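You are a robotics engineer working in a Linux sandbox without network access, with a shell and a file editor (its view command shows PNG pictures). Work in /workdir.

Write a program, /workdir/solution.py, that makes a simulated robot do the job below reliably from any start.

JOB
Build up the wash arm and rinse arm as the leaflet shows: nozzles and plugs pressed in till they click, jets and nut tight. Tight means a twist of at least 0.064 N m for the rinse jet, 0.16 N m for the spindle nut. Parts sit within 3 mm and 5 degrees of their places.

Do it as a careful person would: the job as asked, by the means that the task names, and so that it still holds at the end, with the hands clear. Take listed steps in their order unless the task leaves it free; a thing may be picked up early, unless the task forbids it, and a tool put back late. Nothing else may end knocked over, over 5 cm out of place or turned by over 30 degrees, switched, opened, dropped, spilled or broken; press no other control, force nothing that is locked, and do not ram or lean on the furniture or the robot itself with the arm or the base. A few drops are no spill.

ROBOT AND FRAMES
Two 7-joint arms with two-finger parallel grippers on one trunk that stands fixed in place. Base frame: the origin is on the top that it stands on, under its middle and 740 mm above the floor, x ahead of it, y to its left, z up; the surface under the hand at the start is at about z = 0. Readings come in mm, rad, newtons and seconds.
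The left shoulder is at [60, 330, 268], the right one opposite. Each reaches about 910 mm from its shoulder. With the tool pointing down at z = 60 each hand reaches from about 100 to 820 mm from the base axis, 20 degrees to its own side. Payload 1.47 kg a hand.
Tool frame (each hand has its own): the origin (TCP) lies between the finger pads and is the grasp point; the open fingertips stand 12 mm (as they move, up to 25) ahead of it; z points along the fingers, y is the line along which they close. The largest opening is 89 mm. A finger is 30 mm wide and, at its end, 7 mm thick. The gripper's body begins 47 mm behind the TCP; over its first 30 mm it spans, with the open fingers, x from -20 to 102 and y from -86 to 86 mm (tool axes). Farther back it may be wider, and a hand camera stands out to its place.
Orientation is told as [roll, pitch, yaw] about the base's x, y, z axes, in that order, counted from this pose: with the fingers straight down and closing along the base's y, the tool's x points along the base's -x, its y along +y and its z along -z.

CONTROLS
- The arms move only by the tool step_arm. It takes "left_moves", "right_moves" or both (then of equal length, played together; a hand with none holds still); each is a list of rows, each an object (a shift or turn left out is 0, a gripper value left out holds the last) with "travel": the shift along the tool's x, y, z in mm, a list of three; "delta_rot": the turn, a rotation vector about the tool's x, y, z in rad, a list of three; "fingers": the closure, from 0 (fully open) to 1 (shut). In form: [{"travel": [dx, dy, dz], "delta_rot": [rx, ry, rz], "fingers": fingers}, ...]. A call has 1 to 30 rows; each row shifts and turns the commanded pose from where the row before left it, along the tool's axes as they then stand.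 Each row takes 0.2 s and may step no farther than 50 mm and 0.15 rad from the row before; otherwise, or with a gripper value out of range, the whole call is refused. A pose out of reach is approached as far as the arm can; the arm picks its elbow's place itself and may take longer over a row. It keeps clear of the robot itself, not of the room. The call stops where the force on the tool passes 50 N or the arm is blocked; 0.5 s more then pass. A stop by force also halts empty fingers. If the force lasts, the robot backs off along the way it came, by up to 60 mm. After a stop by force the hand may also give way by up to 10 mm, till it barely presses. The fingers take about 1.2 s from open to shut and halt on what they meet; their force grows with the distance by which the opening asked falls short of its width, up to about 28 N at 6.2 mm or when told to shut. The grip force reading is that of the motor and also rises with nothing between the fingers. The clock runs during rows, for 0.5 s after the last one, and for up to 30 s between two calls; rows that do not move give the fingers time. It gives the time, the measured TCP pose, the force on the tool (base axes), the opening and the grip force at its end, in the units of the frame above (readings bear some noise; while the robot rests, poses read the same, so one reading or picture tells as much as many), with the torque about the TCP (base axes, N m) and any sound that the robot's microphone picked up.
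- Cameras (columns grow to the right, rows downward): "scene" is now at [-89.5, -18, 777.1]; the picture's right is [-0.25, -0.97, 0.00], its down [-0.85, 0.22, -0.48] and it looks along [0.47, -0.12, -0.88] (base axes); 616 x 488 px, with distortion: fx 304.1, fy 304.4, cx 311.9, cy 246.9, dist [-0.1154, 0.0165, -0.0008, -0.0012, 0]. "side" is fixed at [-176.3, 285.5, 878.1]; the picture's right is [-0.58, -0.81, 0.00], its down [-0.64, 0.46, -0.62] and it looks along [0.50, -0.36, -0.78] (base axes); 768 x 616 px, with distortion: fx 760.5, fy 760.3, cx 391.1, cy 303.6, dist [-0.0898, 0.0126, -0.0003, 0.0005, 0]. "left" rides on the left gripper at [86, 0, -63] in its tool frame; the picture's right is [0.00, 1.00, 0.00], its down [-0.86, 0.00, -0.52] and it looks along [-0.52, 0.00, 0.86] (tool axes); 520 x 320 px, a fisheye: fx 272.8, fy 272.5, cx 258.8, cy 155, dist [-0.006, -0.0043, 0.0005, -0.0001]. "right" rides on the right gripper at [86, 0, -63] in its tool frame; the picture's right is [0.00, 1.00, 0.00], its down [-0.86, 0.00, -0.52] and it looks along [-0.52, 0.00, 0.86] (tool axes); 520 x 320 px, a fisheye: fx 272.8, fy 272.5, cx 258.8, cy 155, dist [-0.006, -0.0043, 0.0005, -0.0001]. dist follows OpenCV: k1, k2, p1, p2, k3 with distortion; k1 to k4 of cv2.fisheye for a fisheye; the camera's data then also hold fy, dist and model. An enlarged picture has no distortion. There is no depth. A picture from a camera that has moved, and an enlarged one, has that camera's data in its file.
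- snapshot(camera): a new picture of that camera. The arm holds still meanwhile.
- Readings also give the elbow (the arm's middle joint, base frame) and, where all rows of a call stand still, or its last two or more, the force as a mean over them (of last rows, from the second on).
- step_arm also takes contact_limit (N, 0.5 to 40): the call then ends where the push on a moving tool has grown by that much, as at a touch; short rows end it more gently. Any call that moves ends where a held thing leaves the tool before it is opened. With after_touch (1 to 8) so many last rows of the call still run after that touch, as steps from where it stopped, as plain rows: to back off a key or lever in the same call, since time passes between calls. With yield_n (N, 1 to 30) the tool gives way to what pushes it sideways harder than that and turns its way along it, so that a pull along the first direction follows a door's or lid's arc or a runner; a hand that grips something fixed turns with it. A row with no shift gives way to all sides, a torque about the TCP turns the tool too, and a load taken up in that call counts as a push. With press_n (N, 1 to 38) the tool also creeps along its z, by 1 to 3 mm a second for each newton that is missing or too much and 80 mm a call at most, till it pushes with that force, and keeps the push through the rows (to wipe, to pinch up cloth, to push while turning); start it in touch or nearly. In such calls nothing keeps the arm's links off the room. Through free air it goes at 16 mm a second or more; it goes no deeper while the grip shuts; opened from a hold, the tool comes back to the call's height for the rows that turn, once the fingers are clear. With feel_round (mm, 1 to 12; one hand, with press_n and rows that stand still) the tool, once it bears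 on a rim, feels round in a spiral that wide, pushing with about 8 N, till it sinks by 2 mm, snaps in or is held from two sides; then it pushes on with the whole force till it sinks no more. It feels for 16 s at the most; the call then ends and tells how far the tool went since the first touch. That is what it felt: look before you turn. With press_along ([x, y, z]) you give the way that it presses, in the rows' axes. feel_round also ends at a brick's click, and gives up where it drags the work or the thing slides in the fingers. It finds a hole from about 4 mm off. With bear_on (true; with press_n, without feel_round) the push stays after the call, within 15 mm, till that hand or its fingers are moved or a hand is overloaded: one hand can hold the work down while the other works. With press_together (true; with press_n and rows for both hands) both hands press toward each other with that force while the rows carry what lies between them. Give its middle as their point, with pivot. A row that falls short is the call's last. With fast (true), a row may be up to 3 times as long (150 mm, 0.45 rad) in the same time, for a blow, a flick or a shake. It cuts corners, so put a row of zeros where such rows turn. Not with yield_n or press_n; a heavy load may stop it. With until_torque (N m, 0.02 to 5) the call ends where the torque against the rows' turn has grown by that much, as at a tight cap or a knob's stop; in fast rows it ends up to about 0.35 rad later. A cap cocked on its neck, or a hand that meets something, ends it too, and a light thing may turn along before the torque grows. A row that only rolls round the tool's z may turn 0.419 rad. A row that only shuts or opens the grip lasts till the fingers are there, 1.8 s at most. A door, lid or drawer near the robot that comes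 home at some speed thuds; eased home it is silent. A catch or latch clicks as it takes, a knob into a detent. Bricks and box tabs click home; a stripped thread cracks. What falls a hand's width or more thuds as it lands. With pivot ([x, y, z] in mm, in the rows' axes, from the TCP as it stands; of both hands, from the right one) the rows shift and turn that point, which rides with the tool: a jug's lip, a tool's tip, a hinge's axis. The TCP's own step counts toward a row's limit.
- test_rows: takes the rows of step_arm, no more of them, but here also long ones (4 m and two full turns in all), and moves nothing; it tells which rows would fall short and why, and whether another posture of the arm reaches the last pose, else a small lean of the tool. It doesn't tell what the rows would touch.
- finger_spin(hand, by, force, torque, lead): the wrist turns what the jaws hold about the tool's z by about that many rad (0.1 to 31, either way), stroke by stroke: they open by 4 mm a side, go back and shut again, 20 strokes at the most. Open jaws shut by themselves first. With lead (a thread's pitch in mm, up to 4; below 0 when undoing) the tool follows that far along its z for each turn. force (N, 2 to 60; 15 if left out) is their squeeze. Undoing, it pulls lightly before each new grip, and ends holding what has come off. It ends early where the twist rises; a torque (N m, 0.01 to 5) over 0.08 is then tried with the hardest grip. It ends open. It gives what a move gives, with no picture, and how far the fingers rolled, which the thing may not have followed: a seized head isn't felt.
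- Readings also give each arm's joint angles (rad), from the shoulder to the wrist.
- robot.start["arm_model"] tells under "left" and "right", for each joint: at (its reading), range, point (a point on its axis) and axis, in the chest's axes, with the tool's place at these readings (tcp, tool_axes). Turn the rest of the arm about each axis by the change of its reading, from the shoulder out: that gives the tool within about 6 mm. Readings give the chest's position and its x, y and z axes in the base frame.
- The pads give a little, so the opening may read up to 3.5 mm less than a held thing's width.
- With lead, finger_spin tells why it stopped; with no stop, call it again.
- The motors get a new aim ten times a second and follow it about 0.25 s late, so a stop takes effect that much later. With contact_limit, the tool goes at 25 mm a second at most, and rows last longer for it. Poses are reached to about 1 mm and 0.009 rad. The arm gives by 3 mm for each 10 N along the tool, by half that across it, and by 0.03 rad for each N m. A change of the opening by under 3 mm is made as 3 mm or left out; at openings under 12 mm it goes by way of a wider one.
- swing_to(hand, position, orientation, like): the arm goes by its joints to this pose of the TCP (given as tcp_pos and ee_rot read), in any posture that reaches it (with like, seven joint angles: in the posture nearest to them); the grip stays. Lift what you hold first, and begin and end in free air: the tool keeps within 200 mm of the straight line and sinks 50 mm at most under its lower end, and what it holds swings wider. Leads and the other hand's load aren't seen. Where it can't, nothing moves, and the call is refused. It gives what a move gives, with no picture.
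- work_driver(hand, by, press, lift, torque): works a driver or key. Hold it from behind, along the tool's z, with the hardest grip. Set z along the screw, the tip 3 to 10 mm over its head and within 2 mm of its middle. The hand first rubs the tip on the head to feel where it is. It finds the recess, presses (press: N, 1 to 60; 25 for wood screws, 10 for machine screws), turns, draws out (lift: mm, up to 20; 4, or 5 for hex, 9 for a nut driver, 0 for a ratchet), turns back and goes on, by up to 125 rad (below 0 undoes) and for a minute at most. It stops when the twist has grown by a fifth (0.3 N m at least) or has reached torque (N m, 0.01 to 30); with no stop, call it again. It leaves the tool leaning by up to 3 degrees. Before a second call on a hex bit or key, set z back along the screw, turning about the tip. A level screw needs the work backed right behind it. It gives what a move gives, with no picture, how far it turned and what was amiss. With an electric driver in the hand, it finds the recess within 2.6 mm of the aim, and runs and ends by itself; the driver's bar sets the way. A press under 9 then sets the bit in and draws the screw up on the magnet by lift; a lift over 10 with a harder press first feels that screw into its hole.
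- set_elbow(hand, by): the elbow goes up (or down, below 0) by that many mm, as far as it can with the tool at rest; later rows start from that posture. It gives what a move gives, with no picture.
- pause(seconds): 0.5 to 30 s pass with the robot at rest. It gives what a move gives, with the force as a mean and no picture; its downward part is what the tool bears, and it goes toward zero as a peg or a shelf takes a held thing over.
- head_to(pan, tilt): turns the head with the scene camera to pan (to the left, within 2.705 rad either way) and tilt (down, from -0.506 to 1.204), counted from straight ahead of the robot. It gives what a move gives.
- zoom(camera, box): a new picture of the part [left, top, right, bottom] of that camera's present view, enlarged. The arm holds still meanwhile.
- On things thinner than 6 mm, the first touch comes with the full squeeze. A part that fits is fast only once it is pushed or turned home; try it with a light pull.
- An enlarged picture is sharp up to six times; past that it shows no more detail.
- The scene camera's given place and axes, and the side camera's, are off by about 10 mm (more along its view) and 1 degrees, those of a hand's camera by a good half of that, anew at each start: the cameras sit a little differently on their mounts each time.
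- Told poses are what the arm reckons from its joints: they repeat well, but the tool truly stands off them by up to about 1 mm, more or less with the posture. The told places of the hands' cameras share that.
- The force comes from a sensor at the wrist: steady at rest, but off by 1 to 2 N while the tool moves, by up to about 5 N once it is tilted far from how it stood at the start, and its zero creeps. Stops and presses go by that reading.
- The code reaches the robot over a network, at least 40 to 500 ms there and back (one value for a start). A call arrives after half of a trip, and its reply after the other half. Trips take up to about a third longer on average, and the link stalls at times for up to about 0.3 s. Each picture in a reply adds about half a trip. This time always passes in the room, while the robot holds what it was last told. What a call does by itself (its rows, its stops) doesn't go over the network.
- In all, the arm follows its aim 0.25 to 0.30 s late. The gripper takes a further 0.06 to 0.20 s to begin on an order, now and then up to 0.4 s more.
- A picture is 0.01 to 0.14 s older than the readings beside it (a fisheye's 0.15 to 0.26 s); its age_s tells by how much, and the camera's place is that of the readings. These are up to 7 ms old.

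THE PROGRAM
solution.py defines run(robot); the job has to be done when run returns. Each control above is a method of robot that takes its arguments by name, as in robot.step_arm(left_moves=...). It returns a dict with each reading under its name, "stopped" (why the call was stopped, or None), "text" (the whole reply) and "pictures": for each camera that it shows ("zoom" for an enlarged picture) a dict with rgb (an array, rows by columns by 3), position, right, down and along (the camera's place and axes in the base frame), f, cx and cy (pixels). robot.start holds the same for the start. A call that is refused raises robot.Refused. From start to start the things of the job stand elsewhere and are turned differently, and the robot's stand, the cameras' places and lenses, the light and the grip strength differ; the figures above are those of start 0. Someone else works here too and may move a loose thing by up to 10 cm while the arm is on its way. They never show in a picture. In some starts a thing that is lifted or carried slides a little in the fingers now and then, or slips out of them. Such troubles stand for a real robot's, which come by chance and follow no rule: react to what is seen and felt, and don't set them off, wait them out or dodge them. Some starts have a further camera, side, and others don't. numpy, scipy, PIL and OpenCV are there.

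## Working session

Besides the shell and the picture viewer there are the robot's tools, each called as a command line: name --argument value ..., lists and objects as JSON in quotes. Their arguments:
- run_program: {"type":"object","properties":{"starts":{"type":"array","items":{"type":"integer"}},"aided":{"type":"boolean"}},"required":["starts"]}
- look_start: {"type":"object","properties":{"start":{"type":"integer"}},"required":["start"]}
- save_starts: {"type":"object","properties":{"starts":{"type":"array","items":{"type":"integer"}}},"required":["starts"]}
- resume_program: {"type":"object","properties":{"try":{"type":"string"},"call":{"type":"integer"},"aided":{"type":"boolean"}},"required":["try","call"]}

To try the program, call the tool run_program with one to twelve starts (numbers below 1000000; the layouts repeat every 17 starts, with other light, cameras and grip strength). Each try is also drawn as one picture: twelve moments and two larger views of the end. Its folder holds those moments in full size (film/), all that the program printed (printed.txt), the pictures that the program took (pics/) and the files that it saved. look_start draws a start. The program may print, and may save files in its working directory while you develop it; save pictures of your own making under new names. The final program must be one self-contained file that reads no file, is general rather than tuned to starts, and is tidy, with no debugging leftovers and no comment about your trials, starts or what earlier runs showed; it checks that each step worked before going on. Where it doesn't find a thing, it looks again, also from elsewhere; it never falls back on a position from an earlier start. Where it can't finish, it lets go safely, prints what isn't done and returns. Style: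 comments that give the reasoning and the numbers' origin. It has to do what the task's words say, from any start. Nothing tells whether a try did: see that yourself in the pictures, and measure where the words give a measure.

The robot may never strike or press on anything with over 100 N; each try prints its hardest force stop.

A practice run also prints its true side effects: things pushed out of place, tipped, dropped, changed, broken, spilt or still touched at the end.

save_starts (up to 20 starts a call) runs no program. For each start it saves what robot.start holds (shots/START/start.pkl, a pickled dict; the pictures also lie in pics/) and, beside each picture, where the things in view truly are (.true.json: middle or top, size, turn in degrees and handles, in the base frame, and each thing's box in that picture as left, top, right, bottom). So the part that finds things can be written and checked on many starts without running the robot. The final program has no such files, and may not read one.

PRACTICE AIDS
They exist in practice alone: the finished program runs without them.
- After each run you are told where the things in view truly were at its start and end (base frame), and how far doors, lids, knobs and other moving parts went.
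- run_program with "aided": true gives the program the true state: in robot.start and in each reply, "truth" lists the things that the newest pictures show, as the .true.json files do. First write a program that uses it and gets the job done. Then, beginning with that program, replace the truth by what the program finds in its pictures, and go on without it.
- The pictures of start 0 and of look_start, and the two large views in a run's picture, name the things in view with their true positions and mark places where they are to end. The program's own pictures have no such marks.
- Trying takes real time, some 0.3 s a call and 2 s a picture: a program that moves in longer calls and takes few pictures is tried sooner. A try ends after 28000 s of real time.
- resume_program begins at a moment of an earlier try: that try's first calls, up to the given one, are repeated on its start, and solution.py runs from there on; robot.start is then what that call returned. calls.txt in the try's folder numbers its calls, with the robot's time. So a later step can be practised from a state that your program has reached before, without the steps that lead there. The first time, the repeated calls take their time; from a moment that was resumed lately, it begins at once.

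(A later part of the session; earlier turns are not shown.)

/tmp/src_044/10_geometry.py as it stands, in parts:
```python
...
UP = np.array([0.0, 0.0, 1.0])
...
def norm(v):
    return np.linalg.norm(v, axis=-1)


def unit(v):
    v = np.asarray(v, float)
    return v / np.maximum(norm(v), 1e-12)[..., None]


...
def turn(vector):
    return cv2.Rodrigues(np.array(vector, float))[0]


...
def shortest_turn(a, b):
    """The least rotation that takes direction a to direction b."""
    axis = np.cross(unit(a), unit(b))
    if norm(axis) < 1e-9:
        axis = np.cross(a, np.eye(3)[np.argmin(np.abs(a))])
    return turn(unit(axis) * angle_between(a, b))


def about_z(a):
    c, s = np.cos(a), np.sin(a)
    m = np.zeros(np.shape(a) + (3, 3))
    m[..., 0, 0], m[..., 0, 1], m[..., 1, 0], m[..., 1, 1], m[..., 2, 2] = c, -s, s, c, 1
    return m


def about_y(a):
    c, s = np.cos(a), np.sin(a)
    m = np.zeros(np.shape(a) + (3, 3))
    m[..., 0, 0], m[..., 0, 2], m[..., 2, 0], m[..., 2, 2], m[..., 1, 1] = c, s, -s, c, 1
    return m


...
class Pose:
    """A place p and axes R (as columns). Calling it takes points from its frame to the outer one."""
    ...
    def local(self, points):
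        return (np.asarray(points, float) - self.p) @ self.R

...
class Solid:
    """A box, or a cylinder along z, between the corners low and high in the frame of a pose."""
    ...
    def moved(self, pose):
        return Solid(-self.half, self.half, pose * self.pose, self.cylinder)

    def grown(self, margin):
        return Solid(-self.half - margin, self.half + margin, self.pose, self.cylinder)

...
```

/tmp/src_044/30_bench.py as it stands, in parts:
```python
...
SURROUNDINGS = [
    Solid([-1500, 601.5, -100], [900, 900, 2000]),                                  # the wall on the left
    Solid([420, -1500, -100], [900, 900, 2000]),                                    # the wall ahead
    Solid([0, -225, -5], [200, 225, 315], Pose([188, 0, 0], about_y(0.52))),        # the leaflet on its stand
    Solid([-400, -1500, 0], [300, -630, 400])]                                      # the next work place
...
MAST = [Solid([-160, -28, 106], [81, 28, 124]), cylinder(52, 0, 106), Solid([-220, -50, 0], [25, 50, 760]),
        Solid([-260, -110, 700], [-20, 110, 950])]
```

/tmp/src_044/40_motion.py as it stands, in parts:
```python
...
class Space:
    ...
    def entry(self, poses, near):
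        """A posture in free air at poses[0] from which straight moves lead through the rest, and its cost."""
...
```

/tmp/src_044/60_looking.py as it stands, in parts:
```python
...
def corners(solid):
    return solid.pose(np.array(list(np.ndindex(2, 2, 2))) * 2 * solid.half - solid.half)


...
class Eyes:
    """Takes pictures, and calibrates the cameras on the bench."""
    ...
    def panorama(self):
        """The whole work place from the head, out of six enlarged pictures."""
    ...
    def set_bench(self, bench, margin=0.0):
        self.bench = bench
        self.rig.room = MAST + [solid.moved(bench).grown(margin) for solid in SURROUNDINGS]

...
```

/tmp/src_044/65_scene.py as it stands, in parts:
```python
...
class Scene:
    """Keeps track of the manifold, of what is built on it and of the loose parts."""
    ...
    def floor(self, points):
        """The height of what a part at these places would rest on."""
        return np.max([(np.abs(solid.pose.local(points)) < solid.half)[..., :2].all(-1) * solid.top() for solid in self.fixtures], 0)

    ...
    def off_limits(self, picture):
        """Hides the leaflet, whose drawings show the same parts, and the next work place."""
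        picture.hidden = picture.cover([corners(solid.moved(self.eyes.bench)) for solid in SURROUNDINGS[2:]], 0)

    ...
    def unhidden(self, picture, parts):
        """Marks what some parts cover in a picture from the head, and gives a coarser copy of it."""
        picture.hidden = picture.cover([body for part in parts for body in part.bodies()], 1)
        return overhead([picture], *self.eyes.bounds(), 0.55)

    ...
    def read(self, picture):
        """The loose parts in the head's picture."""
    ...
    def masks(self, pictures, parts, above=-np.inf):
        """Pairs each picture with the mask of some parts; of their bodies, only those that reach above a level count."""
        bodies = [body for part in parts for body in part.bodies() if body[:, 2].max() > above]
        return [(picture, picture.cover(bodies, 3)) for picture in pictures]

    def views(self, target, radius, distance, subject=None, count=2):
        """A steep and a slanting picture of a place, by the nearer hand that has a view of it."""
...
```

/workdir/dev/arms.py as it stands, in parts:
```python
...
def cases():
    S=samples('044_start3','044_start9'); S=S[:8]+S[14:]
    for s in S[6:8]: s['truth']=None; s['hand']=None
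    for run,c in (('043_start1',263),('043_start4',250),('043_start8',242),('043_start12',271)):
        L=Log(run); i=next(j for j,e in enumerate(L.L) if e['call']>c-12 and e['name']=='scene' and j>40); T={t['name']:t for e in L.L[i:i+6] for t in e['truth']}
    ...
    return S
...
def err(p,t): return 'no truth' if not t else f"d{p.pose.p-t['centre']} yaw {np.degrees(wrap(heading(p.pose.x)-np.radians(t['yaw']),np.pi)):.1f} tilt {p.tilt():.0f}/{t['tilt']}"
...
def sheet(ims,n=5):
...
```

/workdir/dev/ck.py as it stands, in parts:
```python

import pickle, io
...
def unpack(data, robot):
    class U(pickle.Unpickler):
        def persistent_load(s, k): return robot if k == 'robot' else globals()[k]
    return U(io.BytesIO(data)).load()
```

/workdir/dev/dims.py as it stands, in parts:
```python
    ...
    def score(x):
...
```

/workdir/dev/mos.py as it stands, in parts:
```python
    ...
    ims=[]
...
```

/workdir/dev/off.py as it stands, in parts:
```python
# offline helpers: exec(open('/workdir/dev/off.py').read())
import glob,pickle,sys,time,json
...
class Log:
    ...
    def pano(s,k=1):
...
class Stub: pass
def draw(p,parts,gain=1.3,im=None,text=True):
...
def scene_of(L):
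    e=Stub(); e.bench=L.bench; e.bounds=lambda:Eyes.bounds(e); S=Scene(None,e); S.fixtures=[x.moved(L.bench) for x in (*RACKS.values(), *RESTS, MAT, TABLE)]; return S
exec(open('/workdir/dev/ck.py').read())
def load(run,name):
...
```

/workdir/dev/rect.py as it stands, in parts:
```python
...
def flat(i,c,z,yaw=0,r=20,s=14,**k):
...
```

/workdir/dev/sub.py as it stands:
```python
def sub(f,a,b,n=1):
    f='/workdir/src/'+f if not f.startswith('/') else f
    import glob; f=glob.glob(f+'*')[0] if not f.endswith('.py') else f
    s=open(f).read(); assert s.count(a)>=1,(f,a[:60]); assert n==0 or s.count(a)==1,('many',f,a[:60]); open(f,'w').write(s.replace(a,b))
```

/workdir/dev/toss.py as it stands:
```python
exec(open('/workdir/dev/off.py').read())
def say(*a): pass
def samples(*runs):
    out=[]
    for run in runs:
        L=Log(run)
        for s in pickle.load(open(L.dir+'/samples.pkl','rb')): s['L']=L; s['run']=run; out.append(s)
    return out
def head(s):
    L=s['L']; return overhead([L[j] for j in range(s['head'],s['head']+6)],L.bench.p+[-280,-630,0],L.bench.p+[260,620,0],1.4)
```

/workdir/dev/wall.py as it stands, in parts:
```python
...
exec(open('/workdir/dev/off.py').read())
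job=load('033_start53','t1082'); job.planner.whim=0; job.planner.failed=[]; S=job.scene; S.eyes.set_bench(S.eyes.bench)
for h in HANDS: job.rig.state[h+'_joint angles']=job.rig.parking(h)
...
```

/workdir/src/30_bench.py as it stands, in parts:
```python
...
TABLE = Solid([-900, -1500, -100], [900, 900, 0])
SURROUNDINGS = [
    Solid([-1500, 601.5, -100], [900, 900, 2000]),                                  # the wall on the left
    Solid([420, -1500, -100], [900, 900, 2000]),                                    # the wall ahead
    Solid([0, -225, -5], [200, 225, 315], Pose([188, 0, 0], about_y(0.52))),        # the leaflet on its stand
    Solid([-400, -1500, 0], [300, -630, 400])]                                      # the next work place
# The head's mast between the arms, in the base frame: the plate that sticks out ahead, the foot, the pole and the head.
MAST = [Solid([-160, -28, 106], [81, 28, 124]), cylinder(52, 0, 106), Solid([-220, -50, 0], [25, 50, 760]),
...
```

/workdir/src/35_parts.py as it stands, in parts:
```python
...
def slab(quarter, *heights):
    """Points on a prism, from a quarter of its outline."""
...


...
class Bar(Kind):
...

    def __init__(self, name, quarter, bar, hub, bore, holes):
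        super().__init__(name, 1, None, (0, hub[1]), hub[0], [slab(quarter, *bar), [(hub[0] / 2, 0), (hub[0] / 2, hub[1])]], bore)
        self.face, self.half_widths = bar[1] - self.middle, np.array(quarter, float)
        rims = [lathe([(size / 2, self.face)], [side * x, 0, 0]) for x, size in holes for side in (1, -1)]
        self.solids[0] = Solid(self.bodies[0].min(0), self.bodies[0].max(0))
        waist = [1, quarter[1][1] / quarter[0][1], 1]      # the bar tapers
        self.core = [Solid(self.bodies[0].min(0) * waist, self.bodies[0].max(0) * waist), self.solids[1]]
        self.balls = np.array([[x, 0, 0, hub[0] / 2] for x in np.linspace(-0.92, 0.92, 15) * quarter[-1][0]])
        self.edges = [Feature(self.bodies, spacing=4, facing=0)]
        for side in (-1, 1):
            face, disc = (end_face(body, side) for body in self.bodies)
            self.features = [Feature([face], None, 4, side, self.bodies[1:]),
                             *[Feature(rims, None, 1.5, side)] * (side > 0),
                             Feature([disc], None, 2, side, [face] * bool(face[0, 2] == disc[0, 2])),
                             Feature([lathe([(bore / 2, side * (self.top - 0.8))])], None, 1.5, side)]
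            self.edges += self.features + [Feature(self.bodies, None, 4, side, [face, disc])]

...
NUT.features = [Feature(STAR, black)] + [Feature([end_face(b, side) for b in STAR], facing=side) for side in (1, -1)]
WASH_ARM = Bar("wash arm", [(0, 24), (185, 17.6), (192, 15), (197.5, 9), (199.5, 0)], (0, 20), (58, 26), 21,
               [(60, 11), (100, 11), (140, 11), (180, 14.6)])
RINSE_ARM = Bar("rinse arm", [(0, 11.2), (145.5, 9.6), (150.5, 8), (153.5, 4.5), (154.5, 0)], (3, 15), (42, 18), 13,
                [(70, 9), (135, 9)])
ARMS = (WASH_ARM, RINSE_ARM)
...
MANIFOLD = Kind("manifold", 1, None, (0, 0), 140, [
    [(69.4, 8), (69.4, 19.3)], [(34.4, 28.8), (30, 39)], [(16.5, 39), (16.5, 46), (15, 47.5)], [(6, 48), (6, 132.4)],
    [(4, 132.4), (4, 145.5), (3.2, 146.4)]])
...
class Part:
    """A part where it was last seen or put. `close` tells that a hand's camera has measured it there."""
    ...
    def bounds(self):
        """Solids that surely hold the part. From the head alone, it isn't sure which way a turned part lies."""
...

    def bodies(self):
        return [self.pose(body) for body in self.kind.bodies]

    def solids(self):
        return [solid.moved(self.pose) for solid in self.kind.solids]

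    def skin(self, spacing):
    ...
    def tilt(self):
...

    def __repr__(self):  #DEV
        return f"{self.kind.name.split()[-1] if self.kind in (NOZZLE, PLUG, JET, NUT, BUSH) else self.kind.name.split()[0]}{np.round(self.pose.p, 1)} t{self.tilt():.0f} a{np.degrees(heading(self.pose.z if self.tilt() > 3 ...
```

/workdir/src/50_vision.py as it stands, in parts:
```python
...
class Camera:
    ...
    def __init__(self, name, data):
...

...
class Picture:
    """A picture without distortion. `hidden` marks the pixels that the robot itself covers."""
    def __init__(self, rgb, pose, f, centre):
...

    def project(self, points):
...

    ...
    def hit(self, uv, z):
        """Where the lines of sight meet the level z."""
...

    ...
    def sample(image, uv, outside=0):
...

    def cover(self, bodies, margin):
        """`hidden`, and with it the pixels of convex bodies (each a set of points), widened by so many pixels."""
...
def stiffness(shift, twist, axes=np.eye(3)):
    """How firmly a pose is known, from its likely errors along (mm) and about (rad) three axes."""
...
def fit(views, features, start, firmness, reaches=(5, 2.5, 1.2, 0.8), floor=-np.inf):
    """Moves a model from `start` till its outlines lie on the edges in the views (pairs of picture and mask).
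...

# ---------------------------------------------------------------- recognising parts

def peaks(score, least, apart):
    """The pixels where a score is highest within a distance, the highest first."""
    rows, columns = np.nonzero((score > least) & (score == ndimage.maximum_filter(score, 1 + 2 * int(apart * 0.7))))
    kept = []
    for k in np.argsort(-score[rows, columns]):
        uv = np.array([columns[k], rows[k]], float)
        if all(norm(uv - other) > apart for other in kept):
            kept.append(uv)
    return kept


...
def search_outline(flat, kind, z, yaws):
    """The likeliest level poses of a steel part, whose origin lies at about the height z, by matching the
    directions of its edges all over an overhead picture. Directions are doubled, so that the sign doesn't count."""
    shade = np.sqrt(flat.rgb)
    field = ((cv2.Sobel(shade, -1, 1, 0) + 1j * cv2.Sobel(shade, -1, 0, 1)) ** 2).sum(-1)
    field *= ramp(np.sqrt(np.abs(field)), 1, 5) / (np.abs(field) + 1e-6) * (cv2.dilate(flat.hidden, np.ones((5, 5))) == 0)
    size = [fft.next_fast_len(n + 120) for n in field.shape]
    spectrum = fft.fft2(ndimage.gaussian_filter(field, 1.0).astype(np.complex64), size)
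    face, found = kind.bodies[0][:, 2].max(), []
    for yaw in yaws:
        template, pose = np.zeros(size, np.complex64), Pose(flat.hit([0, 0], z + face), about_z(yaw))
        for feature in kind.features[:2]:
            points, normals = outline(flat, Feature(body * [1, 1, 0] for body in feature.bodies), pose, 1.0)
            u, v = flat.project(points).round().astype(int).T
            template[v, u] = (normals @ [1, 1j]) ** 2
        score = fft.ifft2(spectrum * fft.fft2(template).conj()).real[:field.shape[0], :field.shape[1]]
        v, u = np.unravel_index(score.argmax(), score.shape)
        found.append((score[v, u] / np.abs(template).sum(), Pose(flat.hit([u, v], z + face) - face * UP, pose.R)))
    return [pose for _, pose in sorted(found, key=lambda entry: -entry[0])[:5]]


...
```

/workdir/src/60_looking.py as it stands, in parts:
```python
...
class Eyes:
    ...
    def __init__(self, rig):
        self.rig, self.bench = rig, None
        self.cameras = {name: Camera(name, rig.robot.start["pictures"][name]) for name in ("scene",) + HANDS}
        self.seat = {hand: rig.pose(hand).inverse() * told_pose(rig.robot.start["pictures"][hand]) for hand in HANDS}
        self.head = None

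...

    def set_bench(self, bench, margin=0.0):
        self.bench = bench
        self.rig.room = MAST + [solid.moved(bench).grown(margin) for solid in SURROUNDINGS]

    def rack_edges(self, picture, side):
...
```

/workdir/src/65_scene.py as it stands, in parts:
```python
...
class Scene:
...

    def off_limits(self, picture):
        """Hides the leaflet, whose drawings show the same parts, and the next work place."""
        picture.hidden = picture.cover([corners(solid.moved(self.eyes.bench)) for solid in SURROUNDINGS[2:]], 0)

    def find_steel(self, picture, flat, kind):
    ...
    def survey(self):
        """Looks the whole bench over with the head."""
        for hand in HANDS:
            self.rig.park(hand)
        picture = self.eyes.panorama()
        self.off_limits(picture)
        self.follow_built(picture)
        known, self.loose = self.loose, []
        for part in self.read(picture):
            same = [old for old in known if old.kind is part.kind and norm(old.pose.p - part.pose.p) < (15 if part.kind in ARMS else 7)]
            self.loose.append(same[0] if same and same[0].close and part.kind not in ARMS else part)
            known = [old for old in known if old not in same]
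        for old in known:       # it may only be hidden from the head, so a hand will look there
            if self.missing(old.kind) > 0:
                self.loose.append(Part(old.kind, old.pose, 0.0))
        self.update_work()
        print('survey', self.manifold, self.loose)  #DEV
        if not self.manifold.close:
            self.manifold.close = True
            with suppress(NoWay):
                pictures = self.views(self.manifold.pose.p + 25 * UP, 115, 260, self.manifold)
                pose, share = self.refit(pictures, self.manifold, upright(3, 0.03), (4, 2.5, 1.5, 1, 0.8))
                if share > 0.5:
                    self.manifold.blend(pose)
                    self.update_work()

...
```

```bash
cd /workdir && cat > /tmp/e.py <<'E'
exec(open('/workdir/dev/sub.py').read())
sub('35','''    def bodies(self):
        return [self.pose(body) for body in self.kind.bodies]
''','''    def bodies(self):
        return [self.pose(body) for body in self.kind.bodies]

    def features(self):
        return self.kind.edges if self.kind in ARMS and self.tilt() > 25 else self.kind.features
''')
sub('35','''    def __repr__(self):  #DEV''','''    def roll(self):
        """How far an arm is turned about its length: 0 when it is the right way up."""
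        return np.arctan2(self.pose.y[2], self.pose.z[2])

    def __repr__(self):  #DEV''')
sub('50','''

# ---------------------------------------------------------------- recognising parts
''','''

def fit_any_way(views, kind, starts, floor):
    """The best pose for a spray arm that may lie on any side and lean on anything, and how much speaks for it.
    The starts are tried at eight rolls, and the best outcomes are then varied at random, three times over."""
    rng, eye = np.random.default_rng(0), views[0][0].pose.p

    def tried(start):
        # Edges that are found count for it and those that aren't against it, so that the holes tell top from bottom.
        pose, share, edges = fit(views, kind.edges, start, stiffness(10, [0.3, 0.1, 0.1], start.R), (6, 4, 2.5, 1.5))
        points = pose(kind.points)
        sunk, afloat = (floor(points) - points[:, 2]).max() - 2, points[:, 2].min() - 25
        return pose, (share - 0.35) * sum(len(e.points) for e in edges) - 3 * max(sunk, afloat, 0)

    def varied(pose):       # what a picture leaves most open: the ends' distances, the place along the bar, the roll
        ends = pose([[-kind.radius, 0, 0], [kind.radius, 0, 0]])
        ends += rng.normal(0, 15, (2, 1)) * unit(eye - ends)
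        axes = shortest_turn(pose.x, ends[1] - ends[0]) @ pose.R
        roll = rng.normal(0, 0.3) + rng.choice([0, 0, 0, -0.5, 0.5, 1]) * np.pi
        return Pose(ends.mean(0) + axes @ rng.normal(0, [8, 4, 4]), axes @ turn([roll, 0, 0]))

    found = [tried(start * Pose([0, 0, 0], turn([k * np.pi / 4, 0, 0]))) for start in starts for k in range(8)]
    for keep in (12, 6, 2):
        found.sort(key=lambda entry: -entry[1])
        found += [tried(varied(pose)) for pose, _ in found[:keep] for _ in range(72 // keep)]
    return max(found, key=lambda entry: entry[1])


# ---------------------------------------------------------------- recognising parts
''')
sub('50','''    return [pose for _, pose in sorted(found, key=lambda entry: -entry[0])[:5]]
''','''    kept = []
    for _, pose in sorted(found, key=lambda entry: -entry[0]):
        if sum(norm(pose.p - other.p) < 40 for other in kept) < 3:
            kept.append(pose)
    return kept[:7]
''')
E
python3 /tmp/e.py; cat > /tmp/a.py <<'E'
exec(open('/workdir/dev/arms.py').read())
ims=[]; C=cases(); part=int(sys.argv[1])
for pair in list(zip(C[::2],C[1::2]))[part::2]:
    s=pair[0]; S=scene_of(s['L']); pic=head(s); S.manifold=Part(MANIFOLD,Pose(*s['manifold'])); hid=pic.hidden.copy(); res={}; t0=time.time()
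    def find(kind,steel):
        pic.hidden=hid.copy(); flat=S.unhidden(pic,[S.manifold]+steel)
        pose,ev=fit_any_way([(pic,pic.hidden)],kind,search_outline(flat,kind,kind.middle+12,np.radians(np.arange(0,180,2))),S.floor); return Part(kind,pose,ev)
    first=max((find(k,[]) for k in ARMS),key=lambda p:p.share); second=find(ARMS[first.kind is WASH_ARM],[first]); res={p.kind.name:p for p in (first,second)}; t1=time.time()
    for s in pair:
        new=res[s['kind']]; kind=new.kind; line=f"{s['run']} {s['head']} {kind.name[:5]} head {new.share:.0f} {err(new,s['truth'])} {t1-t0:.0f}s"
        if s['hand']:
            P=[s['L'][s['hand']+j] for j in (0,1)]; views=S.masks(P,[S.manifold]+[p for p in res.values() if p is not new],new.pose.p[2]+1); t2=time.time()
            pose,ev=fit_any_way(views,kind,[new.pose+d*unit(pic.pose.p-new.pose.p) for d in range(-30,31,10)],S.floor); new=Part(kind,pose,ev)
            pose,share,_=fit(views,new.features(),pose,stiffness(4,0.04),(2.5,1.5,1,0.8)); new.pose=pose
            line+=f" | hand {ev:.0f} {share:.2f} {err(new,s['truth'])} roll {np.degrees(new.roll()):.0f} {time.time()-t2:.0f}s"
        print(line,flush=True)
E
(OMP_NUM_THREADS=1 python3 /tmp/a.py 0 > /tmp/o0 2>&1 & OMP_NUM_THREADS=1 python3 /tmp/a.py 1 > /tmp/o1 2>&1; wait); cat /tmp/o0 /tmp/o1
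```

```text
044_start3 27 wash  head 221 d[ 0.55 -0.47 -3.49] yaw -0.4 tilt 28/28 10s | hand 375 0.80 d[-0.85 -0.48 -0.67] yaw -0.7 tilt 27/28 roll 27 6s
044_start3 27 rinse head 127 d[-1.59 -1.01  0.08] yaw 0.6 tilt 10/10 10s | hand 281 0.78 d[-1.01 -0.84 -0.29] yaw 0.2 tilt 12/10 roll 12 5s
044_start3 47 wash  head 203 d[-1.42 -0.59 -0.51] yaw 0.6 tilt 164/164 10s | hand 308 0.90 d[-1.91  0.39  0.4 ] yaw 0.1 tilt 164/164 roll -164 6s
044_start3 47 rinse head 159 d[-1.85 -0.31  0.53] yaw 0.4 tilt 3/3 10s | hand 289 0.83 d[-0.51 -0.48 -0.46] yaw 0.5 tilt 5/3 roll -5 5s
044_start9 27 wash  head 155 d[-0.01  0.12 -1.31] yaw 0.2 tilt 170/170 10s | hand 252 0.88 d[ 1.19 -0.03  0.06] yaw 0.2 tilt 170/170 roll 171 5s
044_start9 27 rinse head 93 d[ 0.42 -0.34 -0.88] yaw 0.3 tilt 92/90 10s | hand 83 0.52 d[ 1.23  1.24 -2.79] yaw -0.9 tilt 97/90 roll -97 4s
044_start9 47 wash  head 199 d[-0.57 -0.74 -0.29] yaw 0.5 tilt 174/174 10s | hand 274 0.88 d[-1.03 -1.27  0.68] yaw -1.0 tilt 173/174 roll -173 6s
044_start9 47 rinse head 77 d[-8.53  9.19 18.68] yaw -5.3 tilt 173/180 10s | hand 172 0.64 d[-0.89 -1.76  1.03] yaw -1.5 tilt 177/180 roll -177 5s
044_start9 67 wash  head 152 d[ 0.12 -0.24  0.09] yaw -0.4 tilt 178/180 10s | hand 234 0.77 d[ 0.45 -0.19 -0.67] yaw -1.3 tilt 179/180 roll 180 6s
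044_start9 67 rinse head 69 d[158.56 238.61   8.14] yaw -25.0 tilt 132/169 10s | hand -0 0.00 d[171.97 238.27  -6.7 ] yaw -25.0 tilt 6/169 roll 3 1s
044_start9 87 wash  head 307 d[-0.94 -0.32 -0.85] yaw -0.0 tilt 2/1 10s | hand 425 0.82 d[-0.72 -1.14 -0.16] yaw -0.4 tilt 2/1 roll 1 6s
044_start9 87 rinse head 63 d[155.06 402.73  23.41] yaw -84.0 tilt 142/147 10s | hand -0 0.00 d[174.72 404.49   0.82] yaw -84.0 tilt 173/147 roll -173 1s
043_start4 49 wash  head 189 d[-2.09 -0.71  2.23] yaw -0.4 tilt 42/41 9s
043_start4 49 rinse head 88 d[282.7   34.95  22.28] yaw -6.6 tilt 143/0 9s
043_start12 55 wash  head 171 d[-1.16  1.41 -0.58] yaw -0.1 tilt 176/180 10s
043_start12 55 rinse head 188 d[-1.96  0.55 -1.5 ] yaw -0.7 tilt 1/0 10s
044_start3 37 wash  head 254 d[-2.82  0.15  3.55] yaw -0.1 tilt 1/0 10s | hand 453 0.84 d[-1.67  1.79  1.25] yaw -0.4 tilt 1/0 roll -1 6s
044_start3 37 rinse head 159 d[  3.09   2.52 -10.28] yaw -0.1 tilt 3/0 10s | hand 271 0.74 d[ 0.03 -1.01 -0.96] yaw -0.6 tilt 1/0 roll -1 5s
044_start3 57 wash  head 186 no truth 9s
044_start3 57 rinse head 80 no truth 9s
044_start9 37 wash  head 173 d[-5.64  2.04  8.64] yaw -0.7 tilt 147/147 10s | hand 260 0.83 d[-1.63  0.5   2.5 ] yaw -1.3 tilt 147/147 roll -147 6s
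044_start9 37 rinse head 158 d[ 2.53 -1.89 -4.06] yaw 1.3 tilt 3/5 10s | hand 277 0.75 d[ 0.23 -0.92 -0.59] yaw -0.7 tilt 4/5 roll -2 5s
044_start9 57 wash  head 170 d[-1.72  0.01  3.22] yaw -1.5 tilt 171/171 10s | hand 268 0.83 d[ 0.16 -0.03  0.41] yaw -1.5 tilt 170/171 roll -170 6s
044_start9 57 rinse head 92 d[ 1.22 -0.22 -1.79] yaw -0.5 tilt 178/180 10s | hand 126 0.51 d[ 0.41 -0.51  1.44] yaw -0.9 tilt 179/180 roll 179 5s
044_start9 77 wash  head 238 d[-0.51  0.46  1.35] yaw -0.1 tilt 12/10 10s | hand 247 0.57 d[ 0.52 -0.36  0.08] yaw -0.6 tilt 11/10 roll -11 6s
044_start9 77 rinse head 111 d[-7.87  4.26 13.16] yaw 1.0 tilt 174/177 10s | hand 134 0.53 d[-0.74 -1.23  0.84] yaw -0.7 tilt 175/177 roll -176 5s
043_start1 50 wash  head 170 d[-1.57  0.91  0.24] yaw -0.9 tilt 158/157 10s
043_start1 50 rinse head 180 d[ 0.79  0.41 -1.46] yaw -0.3 tilt 16/10 10s
043_start8 50 wash  head 205 d[-3.19 -0.91  4.32] yaw 0.3 tilt 179/180 10s
043_start8 50 rinse head 178 d[-1.1  -1.23 -0.06] yaw 0.2 tilt 3/3 10s
```

```bash
cd /workdir && cat > /tmp/b.py <<'E'
exec(open('/workdir/dev/arms.py').read())
C=cases(); ims=[]
for s in C:
    if s['kind']=='rinse arm' and s['hand'] and s['run']=='044_start9' and s['head'] in (27,47,57):
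        t=s['truth']; S=scene_of(s['L']); P=[s['L'][s['hand']+j] for j in (0,1)]; views=[(p,p.hidden) for p in P]
        pose,ev=fit_any_way(views,RINSE_ARM,[Pose(t['centre'],about_z(np.radians(t['yaw'])))],S.floor); new=Part(RINSE_ARM,pose)
        print(ev,err(new,t),[round(fit(views,[f],pose,stiffness(0.001,1e-5),(1.5,))[1],2) for f in RINSE_ARM.edges])
        for p in P:
            big=Picture(cv2.resize(p.rgb,None,fx=3,fy=3,interpolation=cv2.INTER_CUBIC),p.pose,p.f*3,p.centre*3+1); u,v=big.project(pose.p).astype(int)
            ims.append(cv2.copyMakeBorder(draw(big,[new],1.2,text=False),300,300,300,300,0)[v:v+600,u:u+600])
sheet(ims,3)
E
OMP_NUM_THREADS=1 python3 /tmp/b.py
```

```text
84.5178956891565 d[ 0.76  0.74 -2.47] yaw -0.8 tilt 97/90 [0.76, 0.43, 0.23, 0.83, 0.76, 0.0, 0.0, 0.0, 0.0, 0.0]
172.34730400193828 d[-0.76 -1.63  0.76] yaw -1.5 tilt 178/180 [0.0, 0.82, 0.52, 0.76, 0.73, 0.0, 0.0, 0.0, 0.0, 0.0]
127.43811527384824 d[ 0.52 -0.54  1.66] yaw -0.9 tilt 179/180 [0.0, 0.74, 0.33, 0.69, 0.55, 0.0, 0.0, 0.0, 0.0, 0.0]
```

View /tmp/v.png

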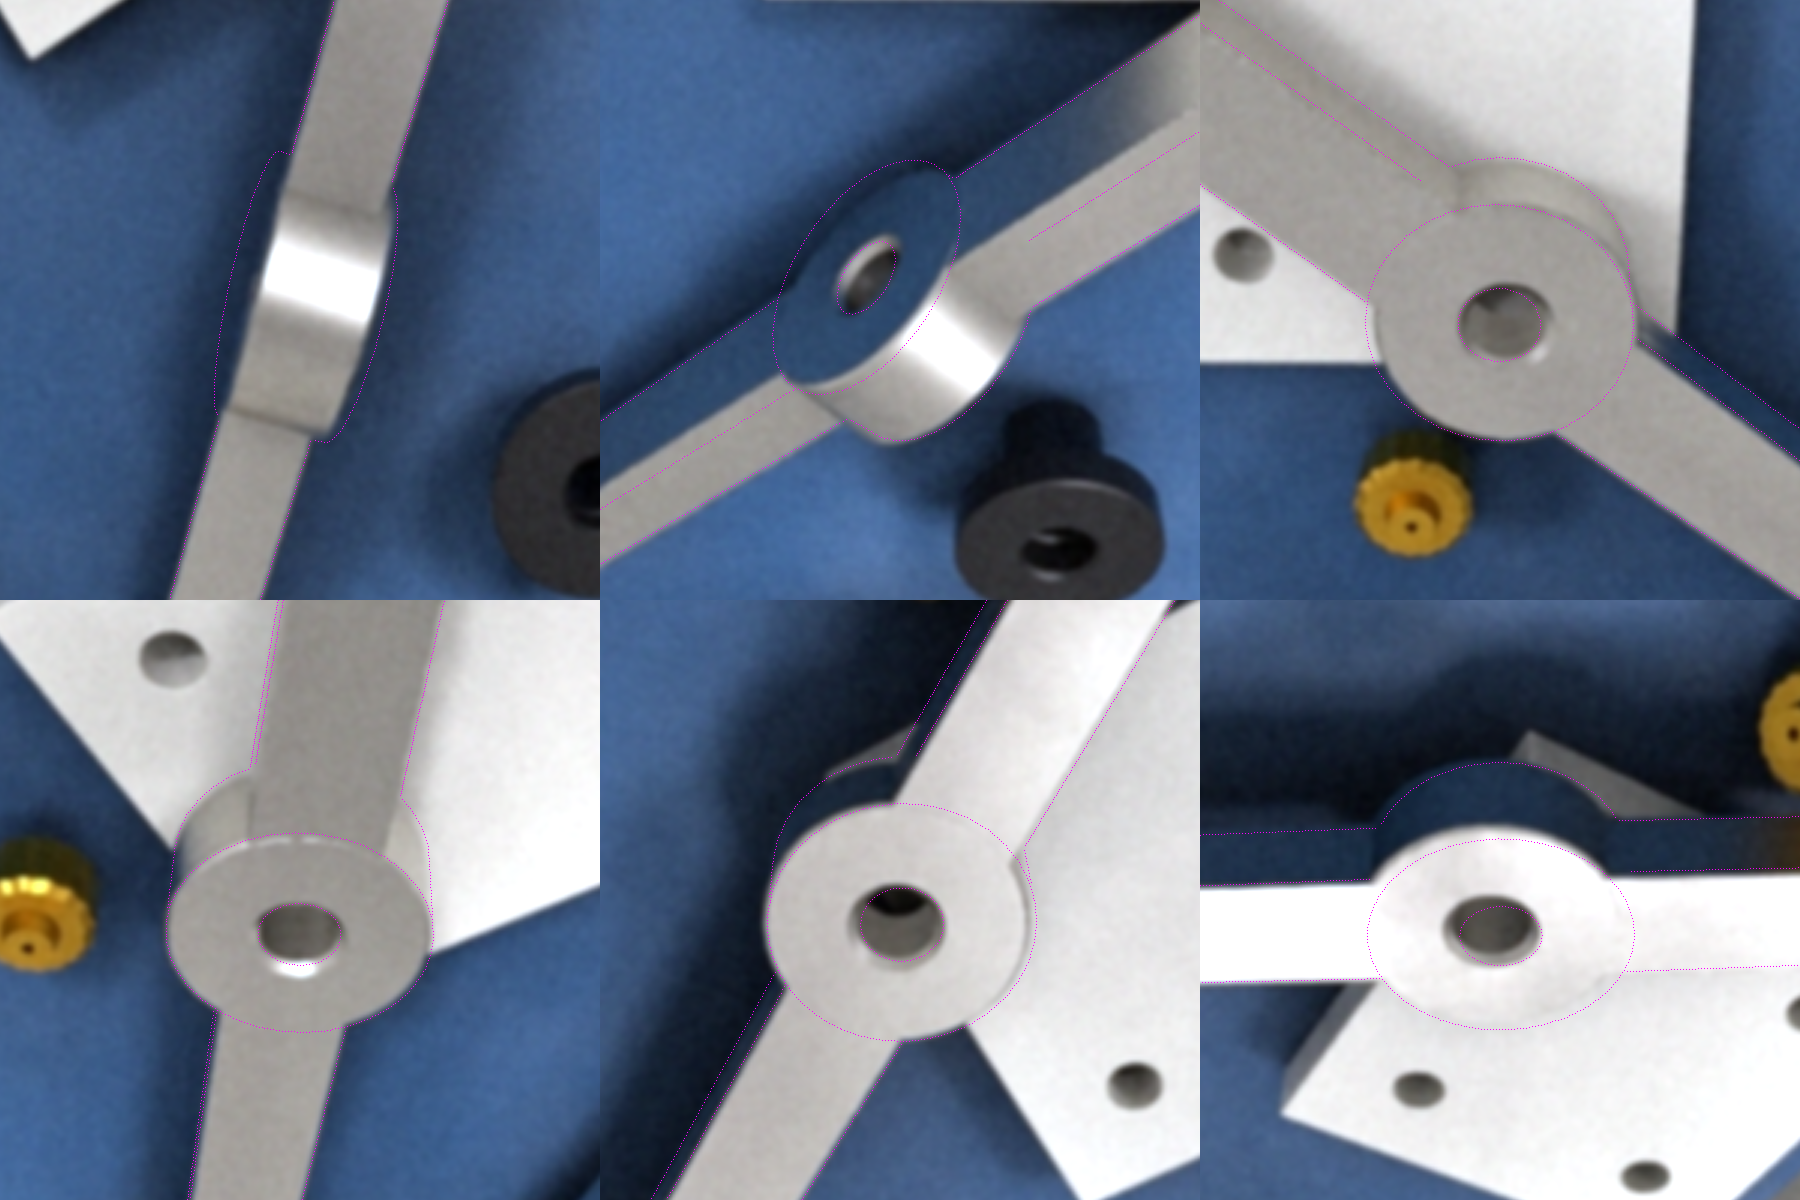

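```bash
cd /workdir && cat > /tmp/e.py <<'E'
exec(open('/workdir/dev/sub.py').read())
sub('35','def __init__(self, name, quarter, bar, hub, bore, holes):','def __init__(self, name, quarter, thickness, hub, bore, holes):')
sub('35','[slab(quarter, *bar), ','[slab(quarter, 0, thickness), ')
sub('35','self.face, self.half_widths = bar[1] - self.middle','self.face, self.half_widths = thickness - self.middle')
sub('35','(199.5, 0)], (0, 20), ','(199.5, 0)], 20, ')
sub('35','(154.5, 0)], (3, 15), ','(154.5, 0)], 15, ')
sub('35','[face] * bool(face[0, 2] == disc[0, 2])),','[face] * (side < 0)),        # flush underneath')
E
python3 /tmp/e.py; sed -i 's/S.manifold=Part(MANIFOLD,Pose(\*s\[.manifold.\])); hid=/S.manifold=Part(MANIFOLD,Pose(*s["manifold"])); S.off_limits(pic); hid=/' /tmp/a.py
(OMP_NUM_THREADS=1 python3 /tmp/a.py 0 > /tmp/o0 2>&1 & OMP_NUM_THREADS=1 python3 /tmp/a.py 1 > /tmp/o1 2>&1; wait); cat /tmp/o0 /tmp/o1 | grep -E "rinse|043|Err"
```

```text
044_start3 27 rinse head 166 d[ 2.83  1.13 -7.02] yaw 1.7 tilt 10/10 10s | hand 299 0.78 d[-1.01 -0.84 -0.3 ] yaw 0.2 tilt 12/10 roll 12 5s
044_start3 47 rinse head 164 d[ 1.5   0.9  -4.24] yaw -0.3 tilt 4/3 9s | hand 296 0.83 d[-0.53 -0.51 -0.5 ] yaw 0.5 tilt 5/3 roll -5 4s
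044_start9 27 rinse head 148 d[ 1.5  -0.74 -2.9 ] yaw 0.5 tilt 92/90 9s | hand 177 0.87 d[ 0.2   2.33 -2.48] yaw -0.8 tilt 88/90 roll -88 4s
044_start9 47 rinse head 139 d[-3.51  0.67  3.8 ] yaw -0.2 tilt 179/180 9s | hand 195 0.71 d[ 0.06 -0.77 -1.19] yaw -1.5 tilt 179/180 roll -179 4s
044_start9 67 rinse head 93 d[ 12.95  -7.43 -19.52] yaw -1.6 tilt 172/169 9s | hand 183 0.64 d[ 0.32 -0.17 -0.44] yaw -0.8 tilt 171/169 roll -174 4s
044_start9 87 rinse head 94 d[ 0.34 -0.45 -0.89] yaw -0.2 tilt 146/147 10s | hand 169 0.63 d[-0.56  1.32  2.16] yaw -1.4 tilt 145/147 roll 145 5s
043_start4 49 wash  head 189 d[-2.09 -0.71  2.23] yaw -0.4 tilt 42/41 9s
043_start4 49 rinse head 177 d[ 1.05 -1.51 -5.27] yaw -0.2 tilt 2/0 9s
043_start12 55 wash  head 162 d[-2.15  1.04  0.67] yaw -0.1 tilt 176/180 9s
043_start12 55 rinse head 176 d[-0.6   0.48 -3.58] yaw -0.9 tilt 3/0 9s
044_start3 37 rinse head 146 d[-6.06 -4.68 10.67] yaw -0.8 tilt 12/0 10s | hand 256 0.74 d[ 0.   -0.95 -1.03] yaw -0.6 tilt 1/0 roll -0 4s
044_start3 57 rinse head 87 no truth 8s
044_start9 37 rinse head 176 d[ 2.3  -1.76 -3.73] yaw 1.2 tilt 3/5 9s | hand 272 0.75 d[ 0.23 -0.91 -0.59] yaw -0.7 tilt 4/5 roll -2 4s
044_start9 57 rinse head 115 d[ 1.84 -0.89 -4.17] yaw -0.5 tilt 178/180 9s | hand 187 0.66 d[-0.02  0.02 -0.29] yaw -0.9 tilt 179/180 roll 180 4s
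044_start9 77 rinse head 145 d[-1.67  0.01  0.83] yaw 0.8 tilt 176/177 10s | hand 214 0.72 d[-0.17 -1.35 -1.68] yaw -0.7 tilt 177/177 roll -179 5s
043_start1 50 wash  head 169 d[-1.57  0.92  0.24] yaw -0.9 tilt 158/157 10s
043_start1 50 rinse head 178 d[ 0.47  0.31 -0.38] yaw -0.3 tilt 16/10 10s
043_start8 50 wash  head 56 d[-309.65   61.07    6.92] yaw 0.1 tilt 111/180 9s
043_start8 50 rinse head 156 d[-0.45 -1.19 -0.81] yaw 0.0 tilt 3/3 9s
```

```bash
cd /workdir && cat > /tmp/b.py <<'E'
exec(open('/workdir/dev/arms.py').read())
ims=[]
for run in ['043_start1','043_start4','043_start8','043_start12','044_start3','044_start9','033_start51','033_start53','033_start57','033_start62','033_start64','033_start65']:
    L=Log(run); p=L.pano(1); g=np.stack(np.meshgrid(np.arange(260,150,-1),np.arange(300,-300,-1),[0],indexing='ij'),-1)[:,:,0]
    im=(p.sample(p.rgb,p.project(L.bench(g)))[...,::-1]*1.1).clip(0,255).astype(np.uint8).copy()
    for x in (188,208): im[260-x,::4]=(0,0,255)
    cv2.putText(im,run,(3,100),0,0.5,(0,255,255),1); ims.append(im)
sheet(ims,3)
E
OMP_NUM_THREADS=1 python3 /tmp/b.py
```

```text
(no output)
```

View /tmp/v.png

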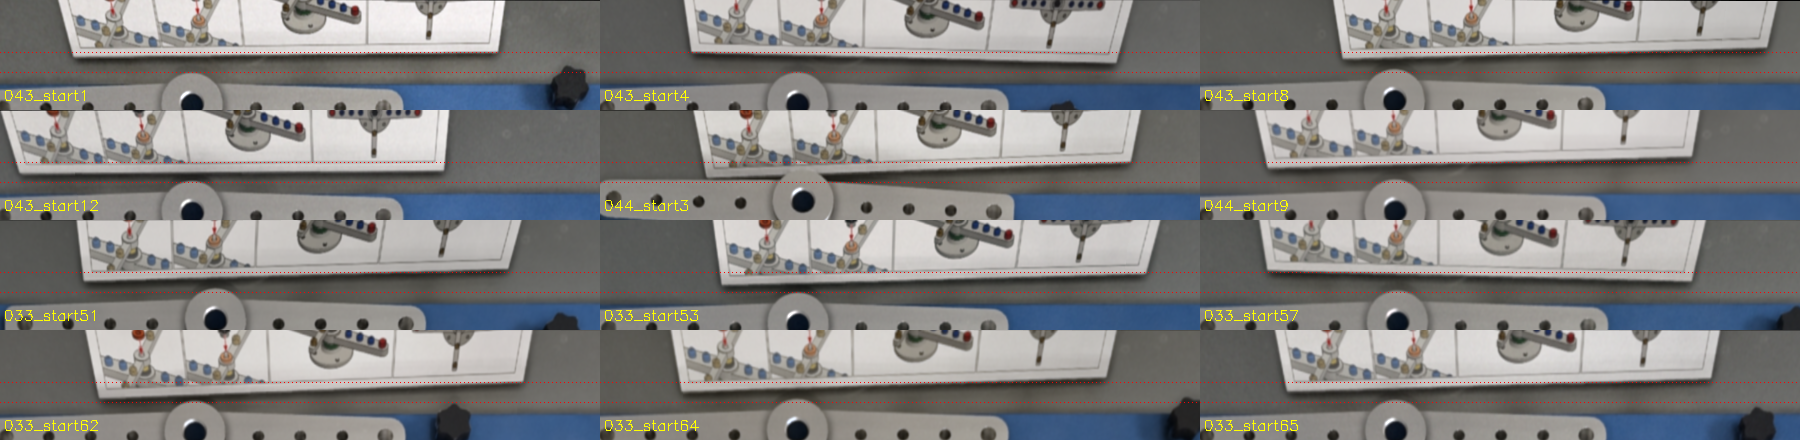

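```bash
cd /workdir && cat > /tmp/e.py <<'E'
exec(open('/workdir/dev/sub.py').read())
sub('30','''SURROUNDINGS = [
    Solid([-1500, 601.5, -100], [900, 900, 2000]),                                  # the wall on the left
    Solid([420, -1500, -100], [900, 900, 2000]),                                    # the wall ahead
    Solid([0, -225, -5], [200, 225, 315], Pose([188, 0, 0], about_y(0.52))),        # the leaflet on its stand
    Solid([-400, -1500, 0], [300, -630, 400])]                                      # the next work place
''','''WALLS = [Solid([-1500, 601.5, -100], [900, 900, 2000]), Solid([420, -1500, -100], [900, 900, 2000])]     # left and ahead
NEXT_PLACE = Solid([-400, -1500, 0], [300, -630, 400])
LEAFLET = Solid([0, -225, -5], [200, 225, 315], Pose([188, 0, 0], about_y(0.52)))       # its stand may be shifted along y
''')
sub('60','''    def set_bench(self, bench, margin=0.0):
        self.bench = bench
        self.rig.room = MAST + [solid.moved(bench).grown(margin) for solid in SURROUNDINGS]
''','''    def set_bench(self, bench, margin=0.0, leaflet_at=0.0):
        self.bench = bench
        self.off_limits = [NEXT_PLACE.moved(bench), LEAFLET.moved(bench + leaflet_at * bench.y)]
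        self.rig.room = MAST + [solid.grown(margin) for solid in [wall.moved(bench) for wall in WALLS] + self.off_limits]

    def find_leaflet(self, picture):
        """Finds the white, 430 mm wide strip along the leaflet's foot."""
        ys = np.arange(-350, 351)
        strip = picture.sample(picture.rgb, picture.project(self.bench([[[x, y, 0] for y in ys] for x in range(212, 228)])))
        light = np.minimum(strip.min(-1).max(0), 150)
        self.set_bench(self.bench, leaflet_at=ys[215:-214][np.convolve(light, np.ones(430), "valid").argmax()])
''')
sub('60','''        self.rig, self.bench = rig, None
''','''        self.rig, self.bench, self.off_limits = rig, None, []
''')
sub('65','''    def off_limits(self, picture):
        """Hides the leaflet, whose drawings show the same parts, and the next work place."""
        picture.hidden = picture.cover([corners(solid.moved(self.eyes.bench)) for solid in SURROUNDINGS[2:]], 0)
''','''    def off_limits(self, picture):
        """Hides the leaflet, whose drawings show the same parts, and the next work place."""
        picture.hidden = picture.cover([corners(solid) for solid in self.eyes.off_limits], 0)
''')
sub('65','''        picture = self.eyes.panorama()
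        self.off_limits(picture)
''','''        picture = self.eyes.panorama()
        if not self.manifold:
            self.eyes.find_leaflet(picture)
        self.off_limits(picture)
''')
sub('50','''        v, u = np.unravel_index(score.argmax(), score.shape)
        found.append((score[v, u] / np.abs(template).sum(), Pose(flat.hit([u, v], z + face) - face * UP, pose.R)))
''','''        found += [(score[int(v), int(u)] / np.abs(template).sum(), Pose(flat.hit([u, v], z + face) - face * UP, pose.R))
                  for u, v in peaks(score, score.max() / 2, 40)[:3]]
''')
sub('50','''        if sum(norm(pose.p - other.p) < 40 for other in kept) < 3:
            kept.append(pose)
    return kept[:7]
''','''        if sum(norm(pose.p - other.p) < 40 for other in kept) < (2 if kind in ARMS else 5):
            kept.append(pose)
    return kept[:10]
''')
E
python3 /tmp/e.py; grep -n SURROUNDINGS src/*.py dev/*.py
python3 - <<'E'
s=open('/workdir/dev/off.py').read()
s=s.replace("e=Stub(); e.bench=L.bench; e.bounds=lambda:Eyes.bounds(e); S=Scene(None,e);","e=Eyes.__new__(Eyes); e.rig=Stub(); e.set_bench(L.bench); e.find_leaflet(L.pano(1)); S=Scene(None,e);")
open('/workdir/dev/off.py','w').write(s)
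s=open('/workdir/dev/ck.py').read()
s=s.replace("    return U(io.BytesIO(data)).load()","    job = U(io.BytesIO(data)).load()\n    if not hasattr(job.eyes, 'off_limits'): job.eyes.set_bench(job.eyes.bench)\n    if not hasattr(job.rig, 'leeway'): job.rig.leeway = 0.0\n    return job")
open('/workdir/dev/ck.py','w').write(s)
E
cat > /tmp/b.py <<'E'
exec(open('/workdir/dev/arms.py').read())
for run in sorted(glob.glob('/workdir/runs/03[23]_*')+glob.glob('/workdir/runs/043_*')):
    try: L=Log(run.split('/')[-1])
    except Exception: continue
    S=scene_of(L); print(run[-11:], round(L.bench.local(S.eyes.off_limits[1].pose.p)[1]), end='; ')
E
OMP_NUM_THREADS=1 python3 /tmp/b.py; echo
sed -i 's/if s\[.hand.\]:/if s["hand"] and 0:/' /tmp/a.py
(OMP_NUM_THREADS=1 python3 /tmp/a.py 0 > /tmp/o0 2>&1 & OMP_NUM_THREADS=1 python3 /tmp/a.py 1 > /tmp/o1 2>&1; wait); cat /tmp/o0 /tmp/o1
```

```text
dev/xq.py:7:        super().__init__(robot); s.log=[]; s.bench=Pose([*bench,0]); s.solids+=[o.moved(s.bench) for o in SURROUNDINGS]
032_start34 5; 032_start35 16; 032_start37 -18; 032_start38 -7; 032_start40 19; 032_start41 19; 032_start43 22; 032_start45 -10; 032_start46 70; 032_start48 3; 032_start49 12; 032_start50 -5; 033_start51 4; 033_start52 16; 033_start53 -35; 033_start54 -18; 033_start56 -1; 033_start57 18; 033_start59 -54; 033_start60 23; 033_start61 12; 033_start62 -10; 033_start64 8; 033_start65 3; /043_start1 15; 043_start12 70; /043_start4 -8; /043_start8 -53; 
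044_start3 27 wash  head 186 d[-1.78 -0.34 -0.71] yaw -0.6 tilt 27/28 12s
044_start3 27 rinse head 166 d[ 2.83  1.13 -7.02] yaw 1.7 tilt 10/10 12s
044_start3 47 wash  head 190 d[-1.74 -0.47  0.  ] yaw 0.6 tilt 164/164 12s
044_start3 47 rinse head 164 d[ 1.5   0.9  -4.24] yaw -0.3 tilt 4/3 12s
044_start9 27 wash  head 139 d[-1.44 -0.21  0.49] yaw 0.3 tilt 171/170 11s
044_start9 27 rinse head 60 d[-22.49  16.18  18.84] yaw -1.5 tilt 150/90 11s
044_start9 47 wash  head 183 d[-0.71 -0.75 -0.16] yaw 0.4 tilt 174/174 12s
044_start9 47 rinse head 139 d[-2.77  0.28  2.7 ] yaw -0.0 tilt 179/180 12s
044_start9 67 wash  head 152 d[ 0.16 -0.26  0.04] yaw -0.4 tilt 178/180 11s
044_start9 67 rinse head 93 d[ 12.98  -7.44 -19.55] yaw -1.6 tilt 172/169 11s
044_start9 87 wash  head 307 d[-0.94 -0.32 -0.85] yaw -0.0 tilt 2/1 11s
044_start9 87 rinse head 70 d[-180.1   178.99   23.13] yaw -86.4 tilt 96/147 11s
043_start4 49 wash  head 189 d[-2.09 -0.71  2.23] yaw -0.4 tilt 42/41 11s
043_start4 49 rinse head 177 d[ 1.04 -1.5  -5.24] yaw -0.2 tilt 2/0 11s
043_start12 55 wash  head 163 d[-2.13  1.03  0.64] yaw -0.1 tilt 176/180 12s
043_start12 55 rinse head 176 d[-0.6   0.48 -3.58] yaw -0.9 tilt 3/0 12s
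044_start3 37 wash  head 230 d[-1.62 -0.36  2.16] yaw -0.2 tilt 1/0 12s
044_start3 37 rinse head 162 d[ 1.79  0.37 -5.4 ] yaw -0.3 tilt 4/0 12s
044_start3 57 wash  head 185 no truth 11s
044_start3 57 rinse head 87 no truth 11s
044_start9 37 wash  head 122 d[-5.42  1.63  8.01] yaw -1.2 tilt 148/147 12s
044_start9 37 rinse head 176 d[ 0.98 -1.22 -1.77] yaw 1.0 tilt 3/5 12s
044_start9 57 wash  head 159 d[-1.51  0.05  2.97] yaw -1.6 tilt 171/171 12s
044_start9 57 rinse head 115 d[ 1.84 -0.89 -4.17] yaw -0.5 tilt 178/180 12s
044_start9 77 wash  head 238 d[-0.51  0.46  1.35] yaw -0.1 tilt 12/10 11s
044_start9 77 rinse head 145 d[-1.67  0.01  0.83] yaw 0.8 tilt 176/177 11s
043_start1 50 wash  head 170 d[-1.56  0.91  0.24] yaw -0.9 tilt 158/157 12s
043_start1 50 rinse head 178 d[ 0.47  0.31 -0.38] yaw -0.3 tilt 16/10 12s
043_start8 50 wash  head 149 d[-3.11 -0.99  4.59] yaw 0.1 tilt 179/180 12s
043_start8 50 rinse head 155 d[-0.45 -1.11 -0.79] yaw -0.1 tilt 2/3 12s
```

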